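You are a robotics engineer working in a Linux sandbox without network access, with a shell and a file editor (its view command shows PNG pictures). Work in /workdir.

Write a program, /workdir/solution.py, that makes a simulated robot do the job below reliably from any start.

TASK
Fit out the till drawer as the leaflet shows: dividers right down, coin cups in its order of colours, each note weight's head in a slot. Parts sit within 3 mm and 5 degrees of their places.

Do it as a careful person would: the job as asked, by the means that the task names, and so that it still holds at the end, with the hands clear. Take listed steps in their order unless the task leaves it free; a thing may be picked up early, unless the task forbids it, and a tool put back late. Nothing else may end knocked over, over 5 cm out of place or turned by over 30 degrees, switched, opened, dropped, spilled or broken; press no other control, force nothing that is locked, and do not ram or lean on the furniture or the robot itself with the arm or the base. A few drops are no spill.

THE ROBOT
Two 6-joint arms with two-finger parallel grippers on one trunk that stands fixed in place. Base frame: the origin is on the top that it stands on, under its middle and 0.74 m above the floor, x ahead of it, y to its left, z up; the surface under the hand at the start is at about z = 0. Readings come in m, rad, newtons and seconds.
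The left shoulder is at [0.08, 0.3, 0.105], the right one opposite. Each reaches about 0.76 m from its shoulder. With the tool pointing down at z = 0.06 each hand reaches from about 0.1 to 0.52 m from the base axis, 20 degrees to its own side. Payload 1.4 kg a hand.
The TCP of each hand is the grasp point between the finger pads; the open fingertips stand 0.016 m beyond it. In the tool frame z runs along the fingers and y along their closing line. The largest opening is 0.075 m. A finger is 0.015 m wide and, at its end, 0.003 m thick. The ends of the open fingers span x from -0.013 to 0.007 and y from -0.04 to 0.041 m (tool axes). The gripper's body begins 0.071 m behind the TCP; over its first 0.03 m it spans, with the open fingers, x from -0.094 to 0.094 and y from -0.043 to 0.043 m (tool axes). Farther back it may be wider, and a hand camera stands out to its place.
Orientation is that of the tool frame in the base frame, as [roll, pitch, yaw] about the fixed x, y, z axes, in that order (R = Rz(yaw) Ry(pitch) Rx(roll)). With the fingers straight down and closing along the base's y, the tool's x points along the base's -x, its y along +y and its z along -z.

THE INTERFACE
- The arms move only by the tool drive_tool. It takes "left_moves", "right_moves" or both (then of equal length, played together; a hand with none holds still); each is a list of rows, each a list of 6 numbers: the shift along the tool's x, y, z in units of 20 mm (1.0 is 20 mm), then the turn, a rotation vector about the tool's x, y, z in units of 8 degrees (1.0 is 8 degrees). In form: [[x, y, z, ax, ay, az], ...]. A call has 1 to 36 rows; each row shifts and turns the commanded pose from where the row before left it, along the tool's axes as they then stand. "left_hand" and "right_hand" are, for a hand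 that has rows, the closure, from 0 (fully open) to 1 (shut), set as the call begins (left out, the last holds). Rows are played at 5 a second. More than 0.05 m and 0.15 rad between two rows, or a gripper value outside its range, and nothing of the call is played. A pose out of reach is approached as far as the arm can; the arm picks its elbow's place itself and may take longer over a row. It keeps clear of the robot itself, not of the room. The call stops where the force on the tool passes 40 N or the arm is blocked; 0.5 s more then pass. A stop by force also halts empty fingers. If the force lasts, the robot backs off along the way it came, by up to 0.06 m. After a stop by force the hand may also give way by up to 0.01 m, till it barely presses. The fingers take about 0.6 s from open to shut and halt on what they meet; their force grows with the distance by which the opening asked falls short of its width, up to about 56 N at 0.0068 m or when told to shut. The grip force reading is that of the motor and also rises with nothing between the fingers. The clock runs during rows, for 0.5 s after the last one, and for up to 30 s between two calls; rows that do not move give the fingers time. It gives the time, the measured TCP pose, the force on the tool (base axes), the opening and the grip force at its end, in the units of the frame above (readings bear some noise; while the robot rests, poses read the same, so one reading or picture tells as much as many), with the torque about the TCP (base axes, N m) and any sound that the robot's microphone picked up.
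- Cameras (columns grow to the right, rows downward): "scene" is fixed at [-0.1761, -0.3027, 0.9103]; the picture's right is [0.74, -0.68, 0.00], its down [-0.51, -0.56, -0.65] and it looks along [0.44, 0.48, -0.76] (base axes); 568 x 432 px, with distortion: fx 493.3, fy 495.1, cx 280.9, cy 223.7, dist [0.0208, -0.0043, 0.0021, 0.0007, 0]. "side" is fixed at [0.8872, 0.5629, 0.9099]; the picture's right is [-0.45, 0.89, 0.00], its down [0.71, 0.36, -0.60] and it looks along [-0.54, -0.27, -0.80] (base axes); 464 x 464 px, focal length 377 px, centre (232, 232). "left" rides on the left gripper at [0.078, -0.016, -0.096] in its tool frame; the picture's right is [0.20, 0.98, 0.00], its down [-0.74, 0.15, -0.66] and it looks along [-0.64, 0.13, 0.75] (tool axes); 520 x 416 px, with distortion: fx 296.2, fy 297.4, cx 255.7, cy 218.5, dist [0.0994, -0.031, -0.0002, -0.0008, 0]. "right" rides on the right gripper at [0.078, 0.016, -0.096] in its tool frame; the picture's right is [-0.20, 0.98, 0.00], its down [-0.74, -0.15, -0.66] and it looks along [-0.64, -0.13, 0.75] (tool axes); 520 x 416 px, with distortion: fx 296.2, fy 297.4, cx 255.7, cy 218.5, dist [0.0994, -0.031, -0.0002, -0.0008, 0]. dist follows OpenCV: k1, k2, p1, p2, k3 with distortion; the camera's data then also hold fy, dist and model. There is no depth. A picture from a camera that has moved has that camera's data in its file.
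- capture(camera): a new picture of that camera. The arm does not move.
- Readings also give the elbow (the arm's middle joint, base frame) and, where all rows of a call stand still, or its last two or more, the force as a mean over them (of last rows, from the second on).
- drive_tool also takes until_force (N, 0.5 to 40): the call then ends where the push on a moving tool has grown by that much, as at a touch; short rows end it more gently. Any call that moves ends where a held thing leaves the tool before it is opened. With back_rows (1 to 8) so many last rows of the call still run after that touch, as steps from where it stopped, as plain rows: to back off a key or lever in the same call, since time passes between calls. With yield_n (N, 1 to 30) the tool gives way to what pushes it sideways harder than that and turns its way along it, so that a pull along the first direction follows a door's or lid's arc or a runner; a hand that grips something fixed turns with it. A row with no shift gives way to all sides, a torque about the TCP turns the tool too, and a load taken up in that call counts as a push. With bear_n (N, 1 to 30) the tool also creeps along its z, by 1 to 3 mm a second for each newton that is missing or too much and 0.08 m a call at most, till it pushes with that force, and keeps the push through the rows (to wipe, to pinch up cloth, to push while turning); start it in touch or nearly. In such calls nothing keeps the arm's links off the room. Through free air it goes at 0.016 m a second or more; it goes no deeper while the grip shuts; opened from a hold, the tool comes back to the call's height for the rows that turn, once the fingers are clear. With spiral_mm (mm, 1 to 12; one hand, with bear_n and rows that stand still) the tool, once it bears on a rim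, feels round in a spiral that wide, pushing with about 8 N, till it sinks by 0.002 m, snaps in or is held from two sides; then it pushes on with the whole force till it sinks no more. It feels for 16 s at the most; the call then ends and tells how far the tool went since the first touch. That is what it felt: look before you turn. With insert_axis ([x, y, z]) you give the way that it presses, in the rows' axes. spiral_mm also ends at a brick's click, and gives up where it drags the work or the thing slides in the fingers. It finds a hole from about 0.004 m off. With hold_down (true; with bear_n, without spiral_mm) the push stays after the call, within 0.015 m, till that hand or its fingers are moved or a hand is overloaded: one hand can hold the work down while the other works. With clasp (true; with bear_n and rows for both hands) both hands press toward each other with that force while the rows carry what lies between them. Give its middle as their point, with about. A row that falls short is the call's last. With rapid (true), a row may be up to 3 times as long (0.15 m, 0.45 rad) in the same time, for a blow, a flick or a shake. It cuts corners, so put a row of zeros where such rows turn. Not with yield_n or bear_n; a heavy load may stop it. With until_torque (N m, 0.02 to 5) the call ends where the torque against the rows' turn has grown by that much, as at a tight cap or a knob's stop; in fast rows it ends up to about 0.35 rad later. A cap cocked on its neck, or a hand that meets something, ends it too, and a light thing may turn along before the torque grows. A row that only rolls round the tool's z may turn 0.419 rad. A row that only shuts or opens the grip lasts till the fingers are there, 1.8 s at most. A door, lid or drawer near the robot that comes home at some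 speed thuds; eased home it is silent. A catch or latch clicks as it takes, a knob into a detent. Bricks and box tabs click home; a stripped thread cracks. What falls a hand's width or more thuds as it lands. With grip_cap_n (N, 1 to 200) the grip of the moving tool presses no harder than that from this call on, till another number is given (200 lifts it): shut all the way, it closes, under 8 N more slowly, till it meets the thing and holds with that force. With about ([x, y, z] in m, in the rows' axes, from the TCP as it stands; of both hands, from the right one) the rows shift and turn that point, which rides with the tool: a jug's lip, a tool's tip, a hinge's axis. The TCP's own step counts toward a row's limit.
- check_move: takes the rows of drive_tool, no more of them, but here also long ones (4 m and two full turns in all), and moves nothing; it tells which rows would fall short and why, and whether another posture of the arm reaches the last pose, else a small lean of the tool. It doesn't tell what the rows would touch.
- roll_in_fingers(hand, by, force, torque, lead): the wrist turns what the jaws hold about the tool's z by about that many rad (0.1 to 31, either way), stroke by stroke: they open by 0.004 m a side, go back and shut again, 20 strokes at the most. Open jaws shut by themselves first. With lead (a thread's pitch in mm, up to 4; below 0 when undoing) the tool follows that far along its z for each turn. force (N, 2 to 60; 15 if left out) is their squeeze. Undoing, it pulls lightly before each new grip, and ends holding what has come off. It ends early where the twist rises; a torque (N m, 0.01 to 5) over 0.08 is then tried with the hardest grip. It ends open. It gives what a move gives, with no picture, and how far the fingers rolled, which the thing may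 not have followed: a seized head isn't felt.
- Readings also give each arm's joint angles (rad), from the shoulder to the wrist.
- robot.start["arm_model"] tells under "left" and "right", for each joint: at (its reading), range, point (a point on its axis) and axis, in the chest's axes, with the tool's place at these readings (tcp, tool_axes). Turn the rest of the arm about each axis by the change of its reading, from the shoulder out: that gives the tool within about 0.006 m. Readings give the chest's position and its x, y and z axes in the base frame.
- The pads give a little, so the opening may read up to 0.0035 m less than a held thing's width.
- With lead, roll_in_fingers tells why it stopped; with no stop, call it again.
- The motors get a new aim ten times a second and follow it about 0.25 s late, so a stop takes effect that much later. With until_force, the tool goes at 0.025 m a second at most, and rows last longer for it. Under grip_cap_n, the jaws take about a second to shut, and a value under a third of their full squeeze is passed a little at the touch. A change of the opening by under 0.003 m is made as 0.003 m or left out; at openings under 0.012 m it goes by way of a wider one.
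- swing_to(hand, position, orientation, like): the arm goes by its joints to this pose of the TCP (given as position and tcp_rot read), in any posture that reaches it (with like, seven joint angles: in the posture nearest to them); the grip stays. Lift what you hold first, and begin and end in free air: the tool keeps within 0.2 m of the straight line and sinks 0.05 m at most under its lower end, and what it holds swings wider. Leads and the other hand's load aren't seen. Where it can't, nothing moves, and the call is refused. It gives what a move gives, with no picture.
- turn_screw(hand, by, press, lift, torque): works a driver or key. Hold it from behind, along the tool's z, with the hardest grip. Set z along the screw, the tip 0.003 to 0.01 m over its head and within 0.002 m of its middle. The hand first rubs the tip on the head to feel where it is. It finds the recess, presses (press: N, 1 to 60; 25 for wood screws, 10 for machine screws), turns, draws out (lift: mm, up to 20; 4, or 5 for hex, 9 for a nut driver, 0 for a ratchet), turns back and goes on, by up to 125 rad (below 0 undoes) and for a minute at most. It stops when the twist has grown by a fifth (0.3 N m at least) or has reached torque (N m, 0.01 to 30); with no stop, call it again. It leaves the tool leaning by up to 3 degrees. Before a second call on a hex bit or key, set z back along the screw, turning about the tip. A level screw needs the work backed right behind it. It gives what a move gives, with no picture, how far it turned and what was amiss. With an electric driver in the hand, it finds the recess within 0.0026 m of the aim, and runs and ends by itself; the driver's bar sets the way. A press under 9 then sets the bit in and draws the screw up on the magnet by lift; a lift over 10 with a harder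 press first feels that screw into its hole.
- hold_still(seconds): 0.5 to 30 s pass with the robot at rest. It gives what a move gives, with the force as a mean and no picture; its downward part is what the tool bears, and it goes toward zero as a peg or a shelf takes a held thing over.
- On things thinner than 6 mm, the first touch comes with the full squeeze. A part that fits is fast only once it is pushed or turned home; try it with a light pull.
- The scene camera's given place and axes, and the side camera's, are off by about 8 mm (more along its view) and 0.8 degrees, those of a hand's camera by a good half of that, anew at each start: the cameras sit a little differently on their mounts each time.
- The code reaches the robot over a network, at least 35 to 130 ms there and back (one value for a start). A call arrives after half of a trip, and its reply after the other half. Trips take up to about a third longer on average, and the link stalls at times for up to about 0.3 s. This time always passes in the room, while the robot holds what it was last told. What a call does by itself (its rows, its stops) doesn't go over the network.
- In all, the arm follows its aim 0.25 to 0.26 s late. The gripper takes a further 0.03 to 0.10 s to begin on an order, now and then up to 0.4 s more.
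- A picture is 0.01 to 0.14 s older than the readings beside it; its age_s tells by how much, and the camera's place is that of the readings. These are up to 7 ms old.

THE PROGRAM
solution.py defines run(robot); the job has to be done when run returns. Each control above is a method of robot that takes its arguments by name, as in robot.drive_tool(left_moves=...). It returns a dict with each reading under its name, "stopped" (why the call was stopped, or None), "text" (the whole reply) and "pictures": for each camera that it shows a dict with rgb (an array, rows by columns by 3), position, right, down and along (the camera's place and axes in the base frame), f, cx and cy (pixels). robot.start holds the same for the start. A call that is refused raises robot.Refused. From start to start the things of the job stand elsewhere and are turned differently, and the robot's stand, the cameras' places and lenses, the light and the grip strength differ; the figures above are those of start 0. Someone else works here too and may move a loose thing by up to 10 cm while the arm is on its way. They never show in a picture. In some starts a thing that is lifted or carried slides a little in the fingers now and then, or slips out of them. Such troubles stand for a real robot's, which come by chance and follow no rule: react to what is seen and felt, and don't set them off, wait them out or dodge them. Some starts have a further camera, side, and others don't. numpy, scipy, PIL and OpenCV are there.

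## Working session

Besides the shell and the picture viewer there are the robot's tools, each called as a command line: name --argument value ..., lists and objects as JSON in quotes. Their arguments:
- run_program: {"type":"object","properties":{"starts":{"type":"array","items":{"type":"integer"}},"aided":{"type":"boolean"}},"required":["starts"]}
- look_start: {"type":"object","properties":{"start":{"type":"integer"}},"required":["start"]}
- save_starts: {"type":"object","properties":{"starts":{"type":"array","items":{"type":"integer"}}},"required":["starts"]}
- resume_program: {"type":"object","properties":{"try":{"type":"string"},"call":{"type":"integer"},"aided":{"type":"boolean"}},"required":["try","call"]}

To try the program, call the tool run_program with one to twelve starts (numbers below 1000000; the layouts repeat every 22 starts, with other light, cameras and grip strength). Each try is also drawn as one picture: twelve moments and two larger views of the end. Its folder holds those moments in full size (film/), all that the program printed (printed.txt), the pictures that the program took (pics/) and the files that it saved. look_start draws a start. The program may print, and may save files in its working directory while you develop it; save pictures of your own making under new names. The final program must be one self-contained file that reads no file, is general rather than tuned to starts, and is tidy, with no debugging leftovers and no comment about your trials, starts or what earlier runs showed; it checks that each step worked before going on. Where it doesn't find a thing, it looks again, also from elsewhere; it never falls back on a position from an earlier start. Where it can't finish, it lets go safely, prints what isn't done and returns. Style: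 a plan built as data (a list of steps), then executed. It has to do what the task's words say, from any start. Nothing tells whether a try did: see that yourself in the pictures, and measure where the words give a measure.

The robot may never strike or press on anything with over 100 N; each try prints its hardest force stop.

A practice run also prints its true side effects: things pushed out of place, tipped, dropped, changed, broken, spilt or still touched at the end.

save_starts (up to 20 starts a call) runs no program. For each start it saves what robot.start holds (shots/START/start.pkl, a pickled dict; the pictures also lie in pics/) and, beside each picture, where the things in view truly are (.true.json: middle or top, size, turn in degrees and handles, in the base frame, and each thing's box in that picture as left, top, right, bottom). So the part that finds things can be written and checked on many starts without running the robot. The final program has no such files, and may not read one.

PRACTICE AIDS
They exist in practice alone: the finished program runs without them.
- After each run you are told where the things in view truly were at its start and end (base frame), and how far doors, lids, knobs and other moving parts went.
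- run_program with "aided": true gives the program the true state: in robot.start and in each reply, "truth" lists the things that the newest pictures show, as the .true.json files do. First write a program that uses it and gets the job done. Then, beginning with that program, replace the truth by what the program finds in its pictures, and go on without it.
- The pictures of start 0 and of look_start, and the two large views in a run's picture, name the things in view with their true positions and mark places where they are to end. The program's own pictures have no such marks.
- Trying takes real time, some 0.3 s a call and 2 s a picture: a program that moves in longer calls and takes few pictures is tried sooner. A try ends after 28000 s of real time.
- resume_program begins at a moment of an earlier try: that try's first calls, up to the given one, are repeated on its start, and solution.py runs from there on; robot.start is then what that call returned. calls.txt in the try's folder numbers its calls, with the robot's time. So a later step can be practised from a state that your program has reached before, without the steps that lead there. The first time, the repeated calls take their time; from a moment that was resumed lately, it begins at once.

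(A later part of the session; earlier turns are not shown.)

```bash
cd /workdir && cat src/d_estimate.py src/e_arm.py
```

```text
# ---------------------------------------------------------------- what is believed, and how firmly

class Estimate:
    """A Kalman filter over the small errors of all that is known only roughly."""

    SIZE = 180

    def __init__(self):
        self.spread = np.zeros((self.SIZE, self.SIZE))
        self.members, self.used = [], 0

    def enrol(self, member, count):
        self.members.append(member)
        self.used += count
        return slice(self.used - count, self.used)

    def fade(self, slots, keep, sigmas):
        """Keeps that share of these errors and adds fresh ones."""
        self.spread[slots] *= np.reshape(keep, (-1, 1))
        self.spread[:, slots] *= keep
        self.spread[slots, slots] += np.diag(np.square(sigmas))

    def save(self):
        return self.spread.copy(), [dict(vars(member)) for member in self.members]

    def restore(self, saved):
        self.spread = saved[0].copy()
        for member, state in zip(self.members, saved[1]):
            vars(member).update(state)

    def absorb(self, jacobian, information, pull):
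        """Takes in a measurement, given as the curvature and the slope of its log-likelihood."""
        cross = self.spread @ jacobian.T
        gain = cross @ np.linalg.inv(np.eye(len(pull)) + information @ jacobian @ cross)
        self.spread -= gain @ information @ cross.T
        self.spread = (self.spread + self.spread.T) / 2
        for member in self.members:
            member.correct((gain @ pull)[member.slots])


def sigmas_of(shift_mm, turn_deg):
    return np.r_[np.ones(3) * shift_mm * MM, np.ones(3) * turn_deg * DEG]


class Frame:
    """A pose that is known roughly, in the base frame or in a parent that carries it."""

    def __init__(self, estimate):
        self.estimate, self.slots = estimate, estimate.enrol(self, 6)
        self.parent = self.local = None

    @property
    def pose(self):
        return self.local if self.parent is None else self.parent.pose @ self.local

    def put(self, local, sigmas, parent=None):
        self.parent, self.local = parent, local
        self.estimate.fade(self.slots, 0, sigmas)

    def loosen(self, sigmas, about=np.eye(4)):
        """Allows for an unknown move, whose sigmas hold in the axes of a pose given in this frame."""
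        root = adjoint(about) * sigmas
        self.estimate.spread[self.slots, self.slots] += root @ root.T

    def attach(self, parent):
        """Stays where it is, but from now on moves with this parent."""
        change = np.eye(Estimate.SIZE)
        change[self.slots] = self.jacobian(parent)
        self.estimate.spread = change @ self.estimate.spread @ change.T
        self.parent, self.local = parent, self.seen_from(parent)

    def shift(self, by):
        """Moves by an exactly known pose, given in its own frame."""
        change = np.eye(Estimate.SIZE)
        change[self.slots, self.slots] = adjoint(inverse(by))
        self.estimate.spread = change @ self.estimate.spread @ change.T
        self.local = self.local @ by

    def expect(self, local, sigmas, about=np.eye(4)):
        """Takes in that the pose in the parent is about this one."""
        root = adjoint(about) * sigmas
        information = np.linalg.inv(root @ root.T)
        self.estimate.absorb(self.jacobian(self.parent), information,
                             information @ to_twist(inverse(self.local) @ local))

    def seen_from(self, other):
        return self.pose if other is None else inverse(other.pose) @ self.pose

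    def jacobian(self, other=None):
        """How the pose, as seen from the other frame, shifts and turns with the filter's errors."""
        if other is not None:
            return self.jacobian() - adjoint(inverse(self.seen_from(other))) @ other.jacobian()
        out = np.zeros((6, Estimate.SIZE))
        out[:, self.slots] = np.eye(6)
        return out if self.parent is None else out + adjoint(inverse(self.local)) @ self.parent.jacobian()

    def spread(self, other=None):
        jacobian = self.jacobian(other)
        return jacobian @ self.estimate.spread @ jacobian.T

    def correct(self, step):
        if self.local is not None:
            self.local = self.local @ from_twist(step)


class Tool:
    """The true pose of a hand.

    The arm's base stands a little off its place, and each joint is off its reading by an offset,
    a sag and some slack.  Only in the start posture are the fingertips about where they are read.
    """

    OFFSETS = np.array([14, 16, 22, 38, 28, 42]) * 1e-3
    SAG = np.array([0, 0.5, 4.5, 6.5, 5, 4]) * 1e-3       # rad for each N m
    SLACK = np.array([4, 2, 2.5, 3, 3.5, 3.5]) * 1e-3

    def __init__(self, estimate, nominal, read):
        self.mount = Frame(estimate)
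        self.mount.put(pose(nominal.base, (0, -0.009, 0)), sigmas_of([15, 10, 8], [0.35, 0.35, 0.01]))
        self.estimate, self.chain, self.slots = estimate, nominal, estimate.enrol(self, 18)
        self.slack = slice(self.slots.stop - 6, self.slots.stop)
        self.errors = np.array([np.zeros(6), self.SAG, np.zeros(6)])
        estimate.fade(self.slots, 0, np.r_[self.OFFSETS, 0, 0.0015, 0.003, 0.004, 0.004, 0.004, self.SLACK])
        self.read, self.load, self.posture, self.pose = read, None, None, None
        self.moved_to(read)
        information, astray = np.eye(3) / (3 * MM) ** 2, inverse(self.pose) @ nominal.tool(read)
        estimate.absorb(self.jacobian()[:3], information, information @ astray[:3, 3])

    def error_at(self, q):
        return self.errors[0] + self.errors[1] * self.chain.load(q) + self.errors[2]

    def moved_to(self, read):
        way = np.abs(read - self.read)
        keep = np.exp(-np.linalg.norm(way) / 0.5) * (1 - 0.15 * np.minimum(way / 0.01, 1))
        self.estimate.fade(self.slack, keep, self.SLACK * np.sqrt(1.002 - keep ** 2))
        self.errors = self.errors * [np.ones(6), np.ones(6), keep]
        self.read, self.load = read, self.chain.load(read)
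        self.correct(np.zeros(18))

    def strain(self, share=1.5):
        """Touching something bends the arm in ways that its motors do not read."""
        self.estimate.fade(self.slack, 1, share * self.SLACK)

    def jacobian(self):
        out = adjoint(inverse(self.pose) @ self.mount.pose) @ self.mount.jacobian()
        out[:, self.slots] = self.chain.jacobian(self.posture) @ np.hstack([np.eye(6), np.diag(self.load), np.eye(6)])
        return out

    def correct(self, step):
        self.errors = self.errors + step.reshape(3, 6)
        self.chain = self.chain.mounted(self.mount.pose)
        self.posture = self.read + self.errors[0] + self.errors[1] * self.load + self.errors[2]
        self.pose = self.chain.tool(self.posture)


# ---------------------------------------------------------------- driving an arm

FULL_OPENING = 0.075
FRICTION = np.array([7, 7, 7, 11, 11, 10]) * 1e-3        # about how far each joint trails its command
FRICTION_BY_LOAD = np.array([0, 1.6, 1.6, 5, 5, 0]) * 1e-3      # and how much farther for each N m
RUN_UP = 0.022                                           # a turn that takes up any joint's play
SLOW, EASY, BRISK = 2 * MM, 4 * MM, 8 * MM               # how far the tool goes in a row


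def camera_pose(picture):
    return pose_of(np.array([picture["right"], picture["down"], picture["along"]]).T, picture["position"])


class Arm:
    """Takes true postures, allows for the arm's errors and friction, and sends them as rows."""

    def __init__(self, robot, estimate, hand):
        self.robot, self.hand = robot, hand
        self.nominal = Chain(robot.start, hand)
        self.tool = Tool(estimate, self.nominal, self.posture_in(robot.start))
        self.camera = Frame(estimate)
        self.camera.put(inverse(self.nominal.tool(self.tool.read)) @ camera_pose(robot.start["pictures"][hand]),
                        sigmas_of([4, 4, 5], 0.4), self.tool)
        self.command, self.lead, self.droop = None, np.zeros(6), np.zeros(6)
        self.opening = robot.start[hand + "_opening"]
        self.held, self.has_gripped = None, False

    @property
    def chain(self):
        return self.tool.chain

    def posture_in(self, reply):
        """The joint readings, worked out from the pose readings, which are finer."""
        rotation = Rotation.from_euler("xyz", reply[self.hand + "_tcp_rot"]).as_matrix()
        read = self.nominal.solve(pose_of(rotation, reply[self.hand + "_position"]))
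        return np.array(reply[self.hand + "_joint angles"])[JOINTS] if np.isnan(read).any() else read

    def take_readings(self, reply):
        self.tool.moved_to(self.posture_in(reply))
        self.opening = reply[self.hand + "_opening"]
        part = self.held
        if part is not None and self.opening < part.grip.width / 2 - MM:
            part.attach(None)
            self.held = self.command = part.grip = None
            part.doubted = part.fallen = True
            raise Trouble(f"the {part.name} slipped out of the {self.hand} hand")

    def margin(self, q):
        return self.nominal.margin(q - self.tool.error_at(np.nan_to_num(q)))

    def take_command(self):
        """Commands the pose where the hand stands, since the sum of many rows strays from the robot's own."""
        here = self.nominal.tool(self.tool.read)
        with contextlib.suppress(self.robot.Refused):
            reply = self.robot.swing_to(
                hand=self.hand, position=here[:3, 3].tolist(), like=np.insert(self.tool.read, 2, 0).tolist(),
                orientation=Rotation.from_matrix(here[:3, :3]).as_euler("xyz").tolist())
            self.command = None
            self.take_readings(reply)
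        if self.command is None:
            self.command, self.lead = here, np.zeros(6)

    def send(self, commands, opening=None, **options):
        """Plays one row for each commanded posture.  Tells whether all of them were played."""
        if self.command is None:
            self.take_command()
        if opening is not None:
            options[self.hand + "_hand"] = float(np.clip(1 - opening / FULL_OPENING, 0, 1))
        rows = []
        for target in self.nominal.tool(commands):
            twist = to_twist(inverse(self.command) @ target)
            count = int(max(np.linalg.norm(twist[:3]) / 0.048, np.linalg.norm(twist[3:]) / 0.14)) + 1
            for share in np.arange(count, 0, -1):
                step = to_twist(inverse(self.command) @ target) / share
                rows.append((step / sigmas_of(20, 8)).tolist())
                self.command = self.command @ from_twist(step)
        for first in range(0, len(rows), 36):
            try:
                reply = self.robot.drive_tool(**{self.hand + "_moves": rows[first:first + 36]}, **options)
            except self.robot.Refused as refusal:
                self.command = None
                raise Trouble(f"the {self.hand} arm refused a move") from refusal
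            self.take_readings(reply)
            if reply["stopped"] or "out of reach" in reply["text"]:
                self.command = None
                return False
        return True

    def follow(self, path, opening=None, **options):
        """Goes through these true postures, one a row, commanding ahead of each joint's friction."""
        reads = np.array(path) - self.tool.error_at(np.array(path))
        trails, commands = FRICTION + FRICTION_BY_LOAD * np.abs(self.chain.load(reads)), []
        for read, trail, step in zip(reads, trails, np.diff(reads, axis=0, prepend=[self.tool.read])):
            self.lead = np.clip(self.lead + step / 0.0015, -1, 1)
            commands.append(read + self.lead * trail + self.droop)
        commands = np.clip(commands, self.chain.limits[:, 0] + 0.005, self.chain.limits[:, 1] - 0.005)
        return self.send(np.vstack([commands, commands[-1]]), opening, **options)

    def paced(self, corners, pace):
        """Postures along the straight joint moves between the corners, easing in and out."""
        dense = np.vstack([np.linspace(a, b, 20) for a, b in zip(corners, corners[1:])])
        steps = np.maximum(np.linalg.norm(np.diff(self.chain.tool(dense)[:, :3, 3], axis=0), axis=1),
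                           0.25 * np.linalg.norm(np.diff(dense, axis=0), axis=1))
        along = np.r_[0, np.cumsum(steps + 1e-9)]
        count = int(along[-1] / pace) + 3
        speeds = np.minimum(np.minimum(np.arange(1, count + 1), np.arange(count, 0, -1)), 3)
        return np.column_stack([np.interp(np.cumsum(speeds) / speeds.sum() * along[-1], along, q) for q in dense.T])

    def glide(self, poses, pace, opening=None, **options):
        """Moves the tool on straight lines through these poses, easing off at each of them."""
        path, start, posture = [], self.tool.pose, self.tool.posture
        for end in poses:
            twist = to_twist(inverse(start) @ end)
            count = int((np.linalg.norm(twist[:3]) + 0.1 * np.linalg.norm(twist[3:])) / 0.015) + 1
            line = self.chain.solve(np.array([start @ from_twist(twist * (i + 1) / count) for i in range(count)]))
            if np.isnan(line).any():
                raise Trouble(f"the {self.hand} hand cannot reach")
            path += list(self.paced([posture, *line], pace))
            start, posture = end, line[-1]
        return self.follow(path, opening, **options)

    def settle(self, target):
        """Comes down to a pose with a run-up of every joint, and learns from the miss how they droop."""
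        above, goal = self.chain.solve(np.array([lifted(target, 18 * MM), target]))
        if np.isnan(above + goal).any():
            raise Trouble(f"the {self.hand} hand cannot reach")
        start = goal - np.where(goal - above > -0.003, 1, -1) * np.maximum(np.abs(goal - above), RUN_UP)
        if self.follow(np.vstack([self.paced([self.tool.posture, start], BRISK), self.paced([start, goal], EASY)])):
            self.droop = np.clip(self.droop + 0.7 * np.clip(goal - self.tool.posture, -0.012, 0.012), -0.02, 0.02)

    def rise(self, height, up=UP):
        """Goes straight up by this much, or as far as the arm can."""
        steps = np.array([lifted(self.tool.pose, share * height, up) for share in np.linspace(0.1, 1, 10)])
        steps = steps[np.cumprod(self.margin(self.chain.solve(steps)) > -0.02).astype(bool)]
        return len(steps) > 0 and self.glide(steps[-1:], BRISK)

    def relax(self):
        """Commands the pose where the hand stands, so that it does not spring aside on letting go."""
        self.lead = np.zeros(6)
        self.send([self.tool.read + self.droop] * 2)

    def set_fingers(self, opening, **options):
        """Opens or shuts the fingers while the arm stands still."""
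        if self.command is None:
            self.take_command()
        return self.send([self.nominal.solve(self.command)] * 5, opening, **options)
```

```bash
cd /workdir && cat src/f_room.py
```

```text
# ---------------------------------------------------------------- keeping clear, and finding ways

STAND = Shape([(-400, 45, -50, 50, 0, 1000)])                 # the pole between the arms
UNSEEN = Shape([(-100, 900, -900, 900, 0, 75), (490, 900, -900, 900, 0, 290)])
LOW = Shape([(-100, 900, -900, 900, 0, 30)])                  # where a thing may have been put meanwhile
ROOMY = 14 * MM                                               # the gap that a travelling arm keeps
JOINT_EFFORT = np.array([1, 1, 1, 0.7, 0.7, 0.4])
BEARINGS = (0.7, 0.27, -0.16, -0.59, -1.02, -1.45, -1.88)     # turns of an arm's base, from inward to outward


def raised(bearing):
    """A posture high over the table with the camera looking down."""
    return np.array([bearing, -0.35, 1.62, 1.45, 1.25, 1.72])


PARKED = raised(-1.02)


class Part(Frame):
    """A thing on the table.  It has no pose until it has been found."""

    def __init__(self, estimate, name, shape, paint, rest=np.eye(4)):
        super().__init__(estimate)
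        self.name, self.shape, self.paint, self.rest = name, shape, paint, rest
        self.grip, self.failures = None, 0
        self.inspected = self.doubted = self.fallen = False

    @property
    def known(self):
        return self.local is not None and (not isinstance(self.parent, Part) or self.parent.known)

    def forget(self):
        self.parent = self.local = None

    def jog(self, share):
        """Allows for a move: over the table, leaning in the rack, or between the pads, where a round thing may spin."""
        if self.grip is None:
            level = pose_of(self.pose[:3, :3].T, (0, 0, 0))
            self.loosen(share * sigmas_of([3, 3, 0], [0, 0, 0.1 / self.shape.radius]), level)
            if isinstance(self.parent, Part) and self.parent.shape is RACK:
                self.loosen(share * sigmas_of(0, [3, 0, 0]))
        else:
            spin = 4 if len(self.shape.posts) else 0.15
            self.loosen(share * sigmas_of([4, 0.1, 4], [0.15, 4, spin]), self.grip.spot)

    @property
    def middle(self):
        return carry(self.pose, self.shape.middle)

    @property
    def corners(self):
        return carry(self.pose, self.shape.corners)

    @property
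    def tipped(self):
        return self.pose[2, 2] < 0.4

    def balls(self, at):
        """Middles and radii of balls that enclose it at this pose."""
        size = np.diff(self.shape.bounds)[:, 0]
        counts = np.ceil(size / 0.024).astype(int)
        grid = [low + (np.arange(n) + 0.5) * side / n for (low, _), side, n in zip(self.shape.bounds, size, counts)]
        middles = np.array(list(itertools.product(*grid)))
        return carry(at, middles), np.full(len(middles), 0.55 * (size / counts).max())


def ball_gaps(middles, radii, others, other_radii):
    """From each ball to the nearest of the other balls."""
    squares = (middles ** 2).sum(-1)[..., None] + (others ** 2).sum(-1) - 2 * middles @ others.T
    return (np.sqrt(np.maximum(squares, 0)) - other_radii).min(-1) - radii


def behind_balls(eye, points, middles, radii):
    """Whether one of the balls stands between the eye and each point.  Also takes arrays of eyes."""
    rays, middles = points - eye[..., None, :], middles - eye[..., None, :]
    reach = np.linalg.norm(rays, axis=-1, keepdims=True)
    along = (rays / reach) @ np.swapaxes(middles, -1, -2)
    inside = radii ** 2 - (middles ** 2).sum(-1)[..., None, :] + along ** 2
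    return ((inside > 0) & (along > 0) & (along < reach)).any(-1)


def farthest(start, end, is_free):
    """How far the straight joint move gets: the end itself, or a posture short of the first one that is not free."""
    path = np.linspace(start, end, int(np.abs(end - start).max() / 0.035) + 3)
    for first in range(1, len(path), 16):
        blocked = np.flatnonzero(~is_free(path[first:first + 16]))
        if len(blocked):
            return path[max(first + blocked[0] - 3, 0)]
    return end


def shortened(corners, is_free):
    """Cuts the corners of a way, from one end and then from the other."""
    for _ in range(2):
        stops = [q for a, b in zip(corners, corners[1:]) for q in (a, (2 * a + b) / 3, (a + 2 * b) / 3)] + corners[-1:]
        kept = [0]
        while kept[-1] < len(stops) - 1:
            kept.append(next((i for i in range(len(stops) - 1, kept[-1] + 1, -1)
                              if farthest(stops[kept[-1]], stops[i], is_free) is stops[i]), kept[-1] + 1))
        corners = [stops[i] for i in kept[::-1]]
    return corners


class Room:
    """The arms and the things around them, as they are believed to stand."""

    def __init__(self, robot):
        self.estimate = Estimate()
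        self.arms = {hand: Arm(robot, self.estimate, hand) for hand in HANDS}
        self.random = np.random.default_rng(0)
        self.parts = []
        self.drawer = self.add("drawer", DRAWER, "green wood")
        self.rack = self.add("rack", RACK, "birch")
        self.leaflet = self.add("leaflet", LEAFLET, "white wood", LEAFLET_LEAN)
        self.dividers = [self.add("long divider", LONG, "walnut")] + [
            self.add("short divider", SHORT, "walnut") for _ in CROSSINGS]
        self.cups = {colour: self.add(colour + " cup", CUP, colour) for colour in CUP_COLOURS}
        self.weights = [self.add("note weight", WEIGHT, "brass") for _ in BAYS]
        for divider, x in zip(self.dividers, RACK_SLOTS):
            divider.put(flat_pose(x * MM, 0, np.pi / 2, 6 * MM), sigmas_of([3, 0.6, 0.3], [1.5, 0.2, 0.4]), self.rack)
        self.surveyed, self.table_middle = False, 0.0

    def add(self, *description):
        self.parts.append(Part(self.estimate, *description))
        return self.parts[-1]

    def family(self, part):
        return [part] + [other for other in self.parts if other.parent is part]

    def other(self, arm):
        return self.arms[HANDS[1 - HANDS.index(arm.hand)]]

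    def obstacles(self, but=()):
        held = [arm.held for arm in self.arms.values()]
        found = [(part.shape, part.pose) for part in self.parts if part.known and part not in [*but, *held]]
        return found + [(STAND, np.eye(4))] + ([] if self.surveyed else [(UNSEEN, np.eye(4))])

    def has_space_for(self, part):
        """Whether no other thing stands where this one is thought to be."""
        return all(shape.distance(carry(inverse(at), part.middle)) > (0.01 if shape is part.shape else -0.006)
                   for shape, at in self.obstacles(self.family(part)) if shape is not UNSEEN)

    def is_over_drawer(self, part):
        return (np.abs(carry(inverse(self.drawer.pose), part.middle)[:2]) < DRAWER.boxes[1, :2, 1]).all()

    def ground(self, part, within):
        """Takes in that a thing lies on the table or the drawer's floor, unless it seems more than this over it."""
        points = part.shape.sharp.points
        lowest = points[carry(part.pose, points)[:, 2].argmin()]
        height = carry(part.pose, lowest)[2] - FLOOR * self.is_over_drawer(part)
        if height < within:
            rising = part.pose[2:3, :3] @ adjoint(pose(-lowest))[:3] @ part.jacobian()
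            self.estimate.absorb(rising, np.eye(1) / MM ** 2, np.array([-height / MM ** 2]))

    def body(self, arm, q=None, opening=None, load=True):
        """The balls of the arm, and of what it holds, in these postures."""
        q = arm.tool.posture if q is None else q
        middles = arm.chain.balls(q, arm.opening if opening is None else opening)
        if arm.held is None or not load:
            return middles, BALL_RADII
        local, radii = arm.held.balls(arm.held.local)
        tool = arm.chain.tool(q)
        held = local @ np.swapaxes(tool[..., :3, :3], -1, -2) + tool[..., None, :3, 3]
        return np.concatenate([held, middles], -2), np.r_[radii, BALL_RADII]

    def clearance(self, arm, q, opening=None, obstacles=None, load=True, alone=False):
        """The least gap between the arm and anything else, for each of these postures."""
        middles, radii = self.body(arm, q, opening, load)
        front = len(radii) - len(ARM_BALLS)
        folded = np.linalg.norm(middles[..., :front, None, :] - middles[..., None, -7:, :], axis=-1)
        folded = (folded - radii[:front, None] - radii[-7:]).min((-1, -2))
        middles, radii = middles[..., :-2, :], radii[:-2]
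        gaps = middles[..., 2] - radii
        radii = np.broadcast_to(radii, gaps.shape)
        for shape, at in self.obstacles() if obstacles is None else obstacles:
            local = carry(inverse(at), middles)
            beyond = np.maximum(local - shape.bounds[:, 1], shape.bounds[:, 0] - local)
            near = np.maximum(np.maximum(beyond[..., 0], beyond[..., 1]), beyond[..., 2]) < radii + 0.04
            gaps[near] = np.minimum(gaps[near], shape.distance(local[near]) - radii[near])
        if not alone:
            gaps = np.minimum(gaps, ball_gaps(middles, radii, *self.body(self.other(arm))) - 0.015)
        return np.minimum(gaps.min(-1), np.minimum(folded, 0.04))

    def clearances(self, arm, postures):
        """The gaps in many postures to look or to turn in, which should also be well over the table."""
        obstacles = self.obstacles() + [(LOW, np.eye(4))]
        return in_batches(lambda some: self.clearance(arm, some, obstacles=obstacles), postures, 100)

    def route(self, arm, goal, roomy):
        """The corners of a free way to the goal, or None.  Two trees of free moves grow till they meet."""
        start, random = arm.tool.posture, self.random
        ends = np.array([start, goal])
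        gaps, tightest = self.clearance(arm, ends) - 2 * MM, min(*arm.margin(ends), 0) - 0.02

        def is_free(path):
            """Near its ends the way may be as tight as they are, but it has to get out of touch at once."""
            away = np.linalg.norm(path[:, None] - ends, axis=-1)
            needed = np.maximum(gaps + 0.03 * away, np.minimum(gaps + 10 * roomy * away, -2 * MM)).min(1)
            return (self.clearance(arm, path) >= np.minimum(needed, roomy)) & (arm.margin(path) > tightest)

        count = 1500
        aims = start + random.choice([0, 0, 0.3, 0.5, 0.7, 1, 1], (count, 1)) * (goal - start)
        aims += random.uniform(0.2, 1, (count, 1)) * np.linspace(0.7, 2, count)[:, None] * (
            np.array([0, -0.4, -0.25, 0.15, 0, 0]) + random.normal(0, 1, (count, 6)) * [0.4, 0.3, 0.3, 0.3, 0.3, 0.6])
        aims = aims[arm.margin(aims) > 0.03]
        trees = [[start]], [[goal]]
        for turn, aim in enumerate([goal, *aims[self.clearances(arm, aims) > roomy][:400]]):
            for tree in trees[::(-1) ** turn]:
                way = min(tree, key=lambda way: (((way[-1] - aim) * JOINT_EFFORT) ** 2).sum())
                reached = farthest(way[-1], aim, is_free)
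                tree.append(way + [reached])
                met, aim = reached is aim, reached
            if met:
                return shortened(trees[0][-1] + trees[1][-1][-2::-1], is_free)
        return None

    def travel(self, arm, goal, opening=None, ask_way=True):
        """Takes the arm to this posture.  The other arm, if it is empty and in the way, gives way."""
        if np.isnan(goal).any():
            raise Trouble(f"the {arm.hand} hand cannot reach")
        for roomy in (ROOMY, ROOMY, 0.6 * ROOMY, 0.3 * ROOMY):
            corners = self.route(arm, goal, roomy)
            if corners is not None:
                arm.take_command()
                arm.droop = arm.droop / 2
                if arm.follow(arm.paced(corners, 0.022 if arm.held else 0.03), opening):
                    return
                raise Trouble(f"the {arm.hand} arm was stopped on its way")
            if ask_way and self.other(arm).held is None:
                with contextlib.suppress(Trouble):
                    self.park(self.other(arm), ask_way=False)
        raise Trouble(f"no free way for the {arm.hand} arm")

    def park(self, arm, ask_way=True):
        if np.abs(arm.tool.posture - PARKED).max() > 0.2:
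            self.travel(arm, PARKED, None if arm.held else 0, ask_way)

    def vantages(self, arm, points, distances, subject=None, avoid=None):
        """Free postures from which the arm's camera sees these points, the best first."""
        count, uniform = 12000, self.random.uniform
        aims = Rotation.from_euler("ZYZ", np.c_[uniform(0, 2 * np.pi, count), np.arccos(uniform(-1, -0.45, count)),
                                                uniform(0, 2 * np.pi, count)])
        away = uniform(*distances, count)
        cameras = np.tile(np.eye(4), (count, 1, 1))
        cameras[:, :3, 3] = points.mean(0) - away[:, None] * aims.as_matrix()[:, :, 2]
        past_fingers = Rotation.from_rotvec(uniform([-0.5, -0.4, 0], [-0.1, 0.4, 0], (count, 3)))
        cameras[:, :3, :3] = (aims * past_fingers).as_matrix()
        postures = arm.chain.solve(cameras @ inverse(arm.camera.local))
        usable = np.flatnonzero((arm.margin(postures) > 0.05) & (np.abs(postures[:, 0] + 0.4) < 1.7))[:500]
        usable = usable[self.clearances(arm, postures[usable]) > 1.5 * ROOMY]
        if len(usable) == 0:
            return []
        postures, cameras, away = postures[usable], cameras[usable], away[usable]
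        own, radii = self.body(arm, postures)
        eyes = cameras[:, :3, 3]
        local = (points - eyes[:, None]) @ cameras[:, :3, :3]
        seen = (np.abs(local[..., 0]) < 0.76 * local[..., 2]) & (np.abs(local[..., 1]) < 0.64 * local[..., 2])
        before_lens = np.linalg.norm(own[0] - eyes[0], axis=1) > 0.06
        for balls in ((own[:, before_lens], radii[before_lens]), self.body(self.other(arm), load=False)):
            seen &= ~behind_balls(eyes, points, *balls)
        effort = np.linalg.norm((postures - arm.tool.posture) * JOINT_EFFORT, axis=1)
        worth = seen.mean(1) * (distances[0] / away) ** 0.5 * (eyes[:, 2] / away) ** 0.3 - 0.02 * effort
        if avoid:
            worth[ball_gaps(own, radii, *avoid).min(-1) < 0.04] = -1
        best = [i for i in np.argsort(-worth)[:40] if worth[i] > 0]
        for shape, at in self.obstacles([subject]):
            for i in best if shape is not UNSEEN else []:
                worth[i] *= 1 - 0.9 * shape.hides(carry(inverse(at), eyes[i]), carry(inverse(at), points)).mean()
        return [postures[i] for i in sorted(best, key=lambda i: -worth[i])]
```

```bash
cd /workdir && cat src/g_vision.py
```

```text
# ---------------------------------------------------------------- fitting edge models to a picture

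EDGE_NOISE = 0.8                     # in pixels; generous, since neighbouring samples err alike
Outline = namedtuple("Outline", "points pixels normals inward share")
# A fit has a score for all edges, for those of its weakest direction, and for the worse one of the ends that show.
Fit = namedtuple("Fit", "pose information length share score weakest ends", defaults=(np.zeros((6, 6)), 0, 0, 0, 0, 0))


def sample(image, pixels):
    pixels = np.asarray(pixels, np.float32)
    if pixels.size == 0:
        return np.zeros(pixels.shape[:-1] + image.shape[2:], np.float32)
    table = pixels.reshape(len(pixels), -1, 2)
    values = cv2.remap(image, table, None, cv2.INTER_LINEAR, borderMode=cv2.BORDER_CONSTANT)
    return values.reshape(pixels.shape[:-1] + image.shape[2:])


class View:
    """A picture, with its lens and with what is worked out from its colours."""

    def __init__(self, picture, camera):
        self.camera = camera
        self.image = cv2.GaussianBlur(picture["rgb"].astype(np.float32) / 255, (0, 0), 0.6)
        self.size = np.array(self.image.shape[1::-1])
        self.focal = np.array([picture["f"], picture.get("fy", picture["f"])])
        self.centre = np.array([picture["cx"], picture["cy"]]) - 0.5
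        self.lens = np.array(picture.get("dist", np.zeros(5)), float)
        soft = cv2.GaussianBlur(self.image, (0, 0), 0.7)
        level = 8 * (0.15 + soft.mean(2, keepdims=True))
        across, down = cv2.Sobel(soft, -1, 1, 0) / level, cv2.Sobel(soft, -1, 0, 1) / level
        grain = np.dstack([(across ** 2 - down ** 2).sum(2), (2 * across * down).sum(2)])
        self.grain = grain / (np.linalg.norm(grain, axis=2, keepdims=True) + 0.04 ** 2)
        logs = np.log(self.image + 0.03)
        self.tints = np.dstack([logs[..., 0] - logs[..., 1], logs[..., 2] - logs[..., 1], logs.mean(2)])
        self.cache = {}

    def project(self, points):
        """Pixels of points that are given in the camera's frame."""
        flat = np.clip(points[..., :2] / np.maximum(points[..., 2:], 1e-3), -2, 2)
        x, y = flat[..., 0], flat[..., 1]
        k1, k2, p1, p2, k3 = self.lens
        r2 = np.minimum(x * x + y * y, 2.0)
        gain = 1 + r2 * (k1 + r2 * (k2 + r2 * k3))
        return self.centre + self.focal * np.stack([x * gain + 2 * p1 * x * y + p2 * (r2 + 2 * x * x),
                                                    y * gain + 2 * p2 * x * y + p1 * (r2 + 2 * y * y)], -1)

    def inside(self, pixels):
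        return ((pixels > 3) & (pixels < self.size - 4)).all(-1)

    def slopes(self, at, points):
        """The pixels of a body's points, and how they move with a small shift and turn of the body."""
        seen = carry(at, points)
        pixels = self.project(seen)
        shift = (self.project(seen[:, None] + 1e-5 * at[:3, :3].T) - pixels[:, None]).swapaxes(1, 2) / 1e-5
        return pixels, np.concatenate([shift, np.cross(points[:, None], shift)], 2)

    def paint(self, names):
        """How well each pixel matches one of these paints, from 0 to 1.  The tints must be balanced."""
        if names not in self.cache:
            matches = []
            for paint in (PAINTS[name] for name in names.split()):
                hue, level, line = self.tints[..., :2], self.tints[..., 2], np.array(paint.line, np.float32)
                width = paint.width + 0.006 / (self.image.mean(2) + 0.03)
                outside = np.maximum(np.maximum(paint.levels[0] - level, level - paint.levels[1]), 0) / 0.25
                for start, way in zip(line, np.diff(line, axis=0)):
                    off = hue - start - np.clip((hue - start) @ way / (way @ way), 0, 1)[..., None] * way
                    matches.append(1 / (1 + ((off[..., 0] ** 2 + off[..., 1] ** 2) / width ** 2 + outside ** 2) ** 2))
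            if "brass" in names or "white" in names:
                matches.append(np.clip((self.image[..., :2].min(2) - 0.9) * 20, 0, 1))
            self.cache[names] = np.max(matches, 0).astype(np.float32)
        return self.cache[names]

    def field(self, paint, blur):
        """The direction of the edges beside this paint, and the paint itself, blurred."""
        if (paint, blur) not in self.cache:
            near = 0.3 + 0.7 * cv2.dilate(self.paint(paint), np.ones((5, 5)))
            self.cache[paint, blur] = cv2.GaussianBlur(
                np.dstack([self.grain * near[..., None] * (0.6 + 0.55 * blur), self.paint(paint)]), (0, 0), blur)
        return self.cache[paint, blur]


def outline(view, shape, at, hidden):
    """The edge samples that the picture should show, some three pixels apart."""
    eye = inverse(at)[:3, 3]
    edges = shape.edges(eye)
    seen = carry(at, edges.points)
    pixels = view.project(seen)
    ways = view.project(seen + (edges.ways * edges.length[:, None]) @ at[:3, :3].T) - pixels
    chosen = np.flatnonzero((np.arange(len(seen)) * 0.618) % 1 < np.linalg.norm(ways, axis=1) / 3)
    chosen = chosen[~shape.hides(eye, edges.points[chosen])]
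    possible = max(len(chosen), 1)
    chosen = chosen[view.inside(pixels[chosen]) & (seen[chosen, 2] > 0.03)]
    chosen = chosen[~hidden(seen[chosen])]
    normals = unit(ways[chosen]) @ [[0, 1], [-1, 0]]
    over = view.project(seen[chosen, None] + MM * edges.faces[chosen] @ at[:3, :3].T) - pixels[chosen, None]
    inward = np.sign((over * normals[:, None]).sum(2)).sum(1) / 2
    return Outline(edges.points[chosen], pixels[chosen], normals, inward, len(chosen) / possible)


def edge_candidates(view, paint, lines, reach):
    """Along each sample's normal: the offsets of the steps in colour, and how much each looks the part."""
    steps = np.arange(-reach - 2, reach + 2.1, 0.5)
    across = lines.pixels[:, None] + steps[:, None] * lines.normals[:, None]
    along = lines.normals[:, None] @ [[0, 1.2], [-1.2, 0]]
    colours = sum(sample(view.image, across + k * along) for k in (-1, 0, 1)) / 3
    level = 0.15 + (colours[:, 4:] + colours[:, :-4]).mean(2) / 2
    change = np.linalg.norm(colours[:, 4:] - colours[:, :-4], axis=2)
    before, here, after = change[:, 1:-3], change[:, 2:-2], change[:, 3:-1]
    peak = (here > before) & (here >= after)
    offsets = steps[4:-4] + 0.25 * peak * (before - after) / np.minimum(before - 2 * here + after, -1e-9)
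    strength = peak * np.clip((here / level[:, 2:-2] - 0.03) / 0.15, 0, 1)
    painted = sample(view.paint(paint), across)
    behind, ahead, inward = painted[:, :-8], painted[:, 8:], lines.inward[:, None]
    own, other = np.where(inward > 0, ahead, behind), np.where(inward > 0, behind, ahead)
    crease = np.maximum(own, other) * (0.6 + 0.4 * np.minimum(own, other))
    fitting = np.where(inward == 0, crease, own * (1 - 0.3 * other))
    return offsets, strength * (0.15 + 0.85 * fitting)


def edge_matches(view, paint, lines):
    """How well each sample lies on a fitting edge, from 0 to 1."""
    if len(lines.pixels) == 0:
        return np.zeros(0)
    offsets, worth = edge_candidates(view, paint, lines, 2)
    return (worth * np.exp(-0.5 * offsets ** 2)).max(1)


def rough_fits(view, paint, guess, lines, root, random):
    """Anneals a swarm of poses, drawn around the guess, on blurred edges.  Gives its best ones."""
    some = random.permutation(len(lines.points))[:160]
    pixels, slopes = view.slopes(guess, lines.points[some])
    slopes = slopes @ root
    x, y = lines.normals[some].T
    wanted = np.stack([x * x - y * y, 2 * x * y, np.full(len(x), 0.3)], 1) / len(x)
    metric = np.einsum("nij,nik->jk", slopes, slopes) / len(x)
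    swarm, step = random.normal(0, 1.2, (700, 6)), np.sqrt(np.trace(metric))
    while True:
        blur = 2.0 ** np.clip(np.round(np.log2(0.35 * step)), 0, 3)
        places = pixels + (swarm @ slopes.reshape(-1, 6).T).reshape(len(swarm), -1, 2)
        scores = sample(view.field(paint, blur), places).reshape(len(swarm), -1) @ wanted.ravel()
        best = swarm[np.argsort(0.006 * (swarm ** 2).sum(1) - scores)[:50]]
        step *= 0.7
        if step < 0.8:
            break
        jitter = np.linalg.cholesky(np.linalg.inv(np.eye(6) * 3 + 8 * metric / step ** 2))
        swarm = np.vstack([best, np.repeat(best, 10, 0) + random.normal(0, 1, (500, 6)) @ jitter.T])
    distinct = []
    for member in best:
        if all((member - other) @ metric @ (member - other) > 5 for other in distinct):
            distinct.append(member)
    return [guess @ from_twist(root @ member) for member in distinct[:3]]


def refine(view, part, at, guess, prior, hidden):
    """Draws the pose onto the nearest edges, held back by the prior's information about the guess.

    Blur makes a thing look a little thinner or fatter than it is, which is fitted as a seventh value.
    """
    for turn, reach in enumerate((4, 3, 2, 2)):
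        if turn % 2 == 0:
            lines = outline(view, part.shape, at, hidden)
        if len(lines.points) < 8:
            return Fit(at)
        lines = lines._replace(pixels=view.project(carry(at, lines.points)))
        offsets, worth = edge_candidates(view, part.paint, lines, reach)
        chosen = np.arange(len(offsets)), (worth * np.exp(-2 * (offsets / reach) ** 2)).argmax(1)
        offsets, worth = offsets[chosen], worth[chosen]
        rows = np.c_[np.einsum("ni,nij->nj", lines.normals, view.slopes(at, lines.points)[1]), lines.inward]
        held_back, step = np.pad(prior, (0, 1)), np.zeros(7)
        pull_back = held_back @ np.r_[to_twist(inverse(guess) @ at), 0]
        for width in (0.6 * reach, 0.4 * reach, 0.3 * reach):
            weights = worth / (1 + ((offsets - rows @ step) / width) ** 2) ** 2 / EDGE_NOISE ** 2
            information = rows.T @ (rows * weights[:, None]) + np.diag([0] * 6 + [1 / 0.2 ** 2])
            step = np.linalg.solve(information + held_back, rows.T @ (weights * offsets) - pull_back)
        at = at @ from_twist(step[:6])
    information = information[:6, :6] - np.outer(information[6, :6], information[6, :6]) / information[6, 6]
    matched = worth * np.exp(-0.5 * ((offsets - rows @ step) / 0.8) ** 2)
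    facing = (lines.normals @ turns(2, np.arange(12) * np.pi / 12)[:, :2, 0].T) ** 6
    weakest = (matched @ facing / (facing.sum(0) + 2)).min()
    ends = [matched[end].mean() for end in part.shape.at_ends(lines.points) if end.mean() > 0.03]
    return Fit(at, information, 3 * len(worth), lines.share, matched.mean(), weakest, min(ends, default=0))


def fit(view, part, guess, spread, hidden, random):
    """The part's best pose in the camera's frame, near the guess, whose errors have this spread."""
    lines = outline(view, part.shape, guess, hidden)
    if len(lines.points) < 8:
        return Fit(guess)
    root = np.linalg.cholesky(spread + 1e-12 * np.eye(6))
    prior = np.linalg.inv(root @ root.T)
    doubt = np.sqrt(((view.slopes(guess, lines.points)[1] @ root) ** 2).sum((1, 2)).mean())
    starts = [guess] + (rough_fits(view, part.paint, guess, lines, root, random) if doubt > 1.2 else [])

    def merit(found):
        astray = to_twist(inverse(guess) @ found.pose)
        return found.score * min(1, found.length / (2.4 * len(lines.points))) - 0.004 * astray @ prior @ astray

    return max((refine(view, part, at, guess, prior, hidden) for at in starts), key=merit)


# ---------------------------------------------------------------- searching a picture for a thing

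Template = namedtuple("Template", "points ways marks rest")


def template(members, random):
    """What is seen from most sides of a group of (shape, pose, paint): edges, and spots of each paint."""
    eyes = np.vstack([[0, 0, 2], turns(2, np.arange(8) * np.pi / 4) @ [1, 0, 1.6]])

    def exposed(points):
        hidden = [np.any([shape.hides(carry(inverse(at), eye), carry(inverse(at), points))
                          for shape, at, _ in members], 0) for eye in eyes]
        return random.permutation(np.flatnonzero(np.sum(hidden, 0) <= 3))

    edges = [(shape.edges(carry(inverse(at), eyes[0])), at) for shape, at, _ in members]
    points = np.vstack([carry(at, some.points) for some, at in edges])
    ways = np.vstack([some.ways @ at[:3, :3].T for some, at in edges])
    chosen, marks = exposed(points)[:130], {}
    for shape, at, paint in members:
        for name, boxes in zip(paint.split(), shape.patches):
            sizes = np.diff(boxes)[..., 0]
            areas = (sizes.prod(1, keepdims=True) / sizes).ravel()
            box, axis = np.divmod(random.choice(len(areas), 300, p=areas / areas.sum()), 3)
            shares = random.uniform(0.1, 0.9, (300, 3))
            shares[np.arange(300), axis] = random.integers(0, 2, 300)
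            marks.setdefault(name, []).extend(carry(at, boxes[box, :, 0] + shares * sizes[box]))
    marks = {name: np.array(spots)[exposed(np.array(spots))[:40]] for name, spots in marks.items()}
    return Template(points[chosen], ways[chosen], marks, members[0][1])


def seeds(view, pattern, unexplained, around, random):
    """Rays through pixels that have the template's paint, spread evenly over the patches that they show."""
    camera = view.camera.pose
    rows, columns = np.nonzero(cv2.erode(view.paint(" ".join(pattern.marks)) * unexplained, np.ones((2, 2))) > 0.5)
    if len(rows) < 30:
        return None
    flat = cv2.undistortPoints((np.c_[columns, rows] - view.centre)[:, None] / view.focal, np.eye(3), view.lens)
    rays = np.c_[flat[:, 0], np.ones(len(flat))] @ camera[:3, :3].T
    ground = camera[:3, 3] + rays * ((pattern.points[:, 2].mean() - camera[2, 3]) / np.minimum(rays[:, 2:], -1e-3))
    wanted = (ground[:, 0] > -0.1) & (ground[:, 0] < 0.85) & (np.abs(ground[:, 1]) < 0.85)
    if around is not None:
        wanted &= np.linalg.norm((ground - around)[:, :2], axis=1) < 0.16 + np.abs(pattern.points).max()
    if wanted.sum() < 30:
        return None
    crowd = np.unique(np.floor(ground[wanted, :2] / 0.015), axis=0, return_inverse=True)[1].ravel()
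    chances = 1 / np.sqrt(np.bincount(crowd)[crowd])
    return random.choice(rays[wanted], 5000, p=chances / chances.sum())


def rotations(places):
    """Of places, which are rows of x, y and z and the turns about these axes."""
    return turns(2, places[:, 5]) @ turns(1, places[:, 4]) @ turns(0, places[:, 3])


def likeness(view, pattern, places, blur):
    """How well the template's edges and paints match the picture at each of these places."""
    back = inverse(view.camera.pose)
    turned = (back[:3, :3] @ rotations(places)).swapaxes(1, 2).astype(np.float32)
    origins = carry(back, places[:, :3])[:, None].astype(np.float32)
    seen, ways = pattern.points @ turned + origins, pattern.ways @ turned
    x, y = np.moveaxis(unit(ways[..., :2] * seen[..., 2:] - seen[..., :2] * ways[..., 2:]), -1, 0)
    grain = sample(view.field(" ".join(pattern.marks), blur), view.project(seen))
    painted = [sample(view.field(name, blur), view.project(spots @ turned + origins))[..., 2].mean(1)
               for name, spots in pattern.marks.items()]
    return (grain[..., 0] * (y * y - x * x) - grain[..., 1] * 2 * x * y).mean(1) + 0.4 * np.mean(painted, 0)


def propose(view, pattern, unexplained, random, around=None, tilted=False, count=6):
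    """The likeliest places of a template: on the table or, around a point, also raised; level or also tilted."""
    eye, loose = view.camera.pose[:3, 3], around is not None
    rays = seeds(view, pattern, unexplained, around, random)
    if rays is None:
        return []
    levers = np.sqrt(pattern.points.var(0).sum() - pattern.points.var(0))
    size = np.linalg.norm(pattern.points[:, :2], axis=1).mean()
    places = np.zeros((len(rays), 6))
    places[:, 3:5] = tilted * random.normal(0, np.minimum(0.01 / levers[:2], 0.3), (len(rays), 2))
    places[:, 5] = random.uniform(-np.pi, np.pi, len(rays))
    spots = (rotations(places) @ random.choice(np.vstack(list(pattern.marks.values())), len(rays))[..., None])[..., 0]
    heights = spots[:, 2:] + loose * RIM * random.uniform(0, 1, (len(rays), 1)) ** 2
    places[:, :3] = eye + rays * (heights - eye[2]) / rays[:, 2:] - spots
    pixel = np.median(np.linalg.norm(places[:, :3] - eye, axis=1)) / view.focal[0]

    def distinct(places, values, most):
        kept = []
        for place in places[np.argsort(-values)[:800]]:
            if len(kept) < most and all(np.hypot(*(place - other)[:2]) > min(0.3 * size, 0.03)
                                        or abs(wrap(place[5] - other[5])) > 0.5 for other in kept):
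                kept.append(place)
        return np.array(kept)

    blur = 2.0 ** np.clip(np.round(np.log2(size / pixel / 12)), 1, 3)
    places = distinct(places, in_batches(lambda some: likeness(view, pattern, some, blur), places, 800), 4 * count)
    step, freedom = 0.15 * size, np.divide([1, 1, 0, tilted, tilted, 1], [1, 1, 1, *levers])
    while step > 0.6 * pixel:
        blur = max(min(blur, 2.0 ** np.round(np.log2(0.6 * step / pixel))), 2.0 if size > 0.08 else 1.0)
        jitter = random.normal(0, step, (len(places), 80 if loose else 40, 6)) * freedom
        jitter[..., :3] += loose * random.normal(0, step, (*jitter.shape[:2], 1)) * unit(places[:, None, :3] - eye)
        jitter[:, 0] = 0
        tried = places[:, None] + jitter
        values = likeness(view, pattern, tried.reshape(-1, 6), blur).reshape(len(places), -1)
        places, step = tried[np.arange(len(places)), values.argmax(1)], (0.75 if loose else 0.65) * step
    values = likeness(view, pattern, places, blur)
    places = distinct(places[values > 0.25], values[values > 0.25], count).reshape(-1, 6)
    return [pose_of(rotation, place[:3]) for rotation, place in zip(rotations(places), places)]
```

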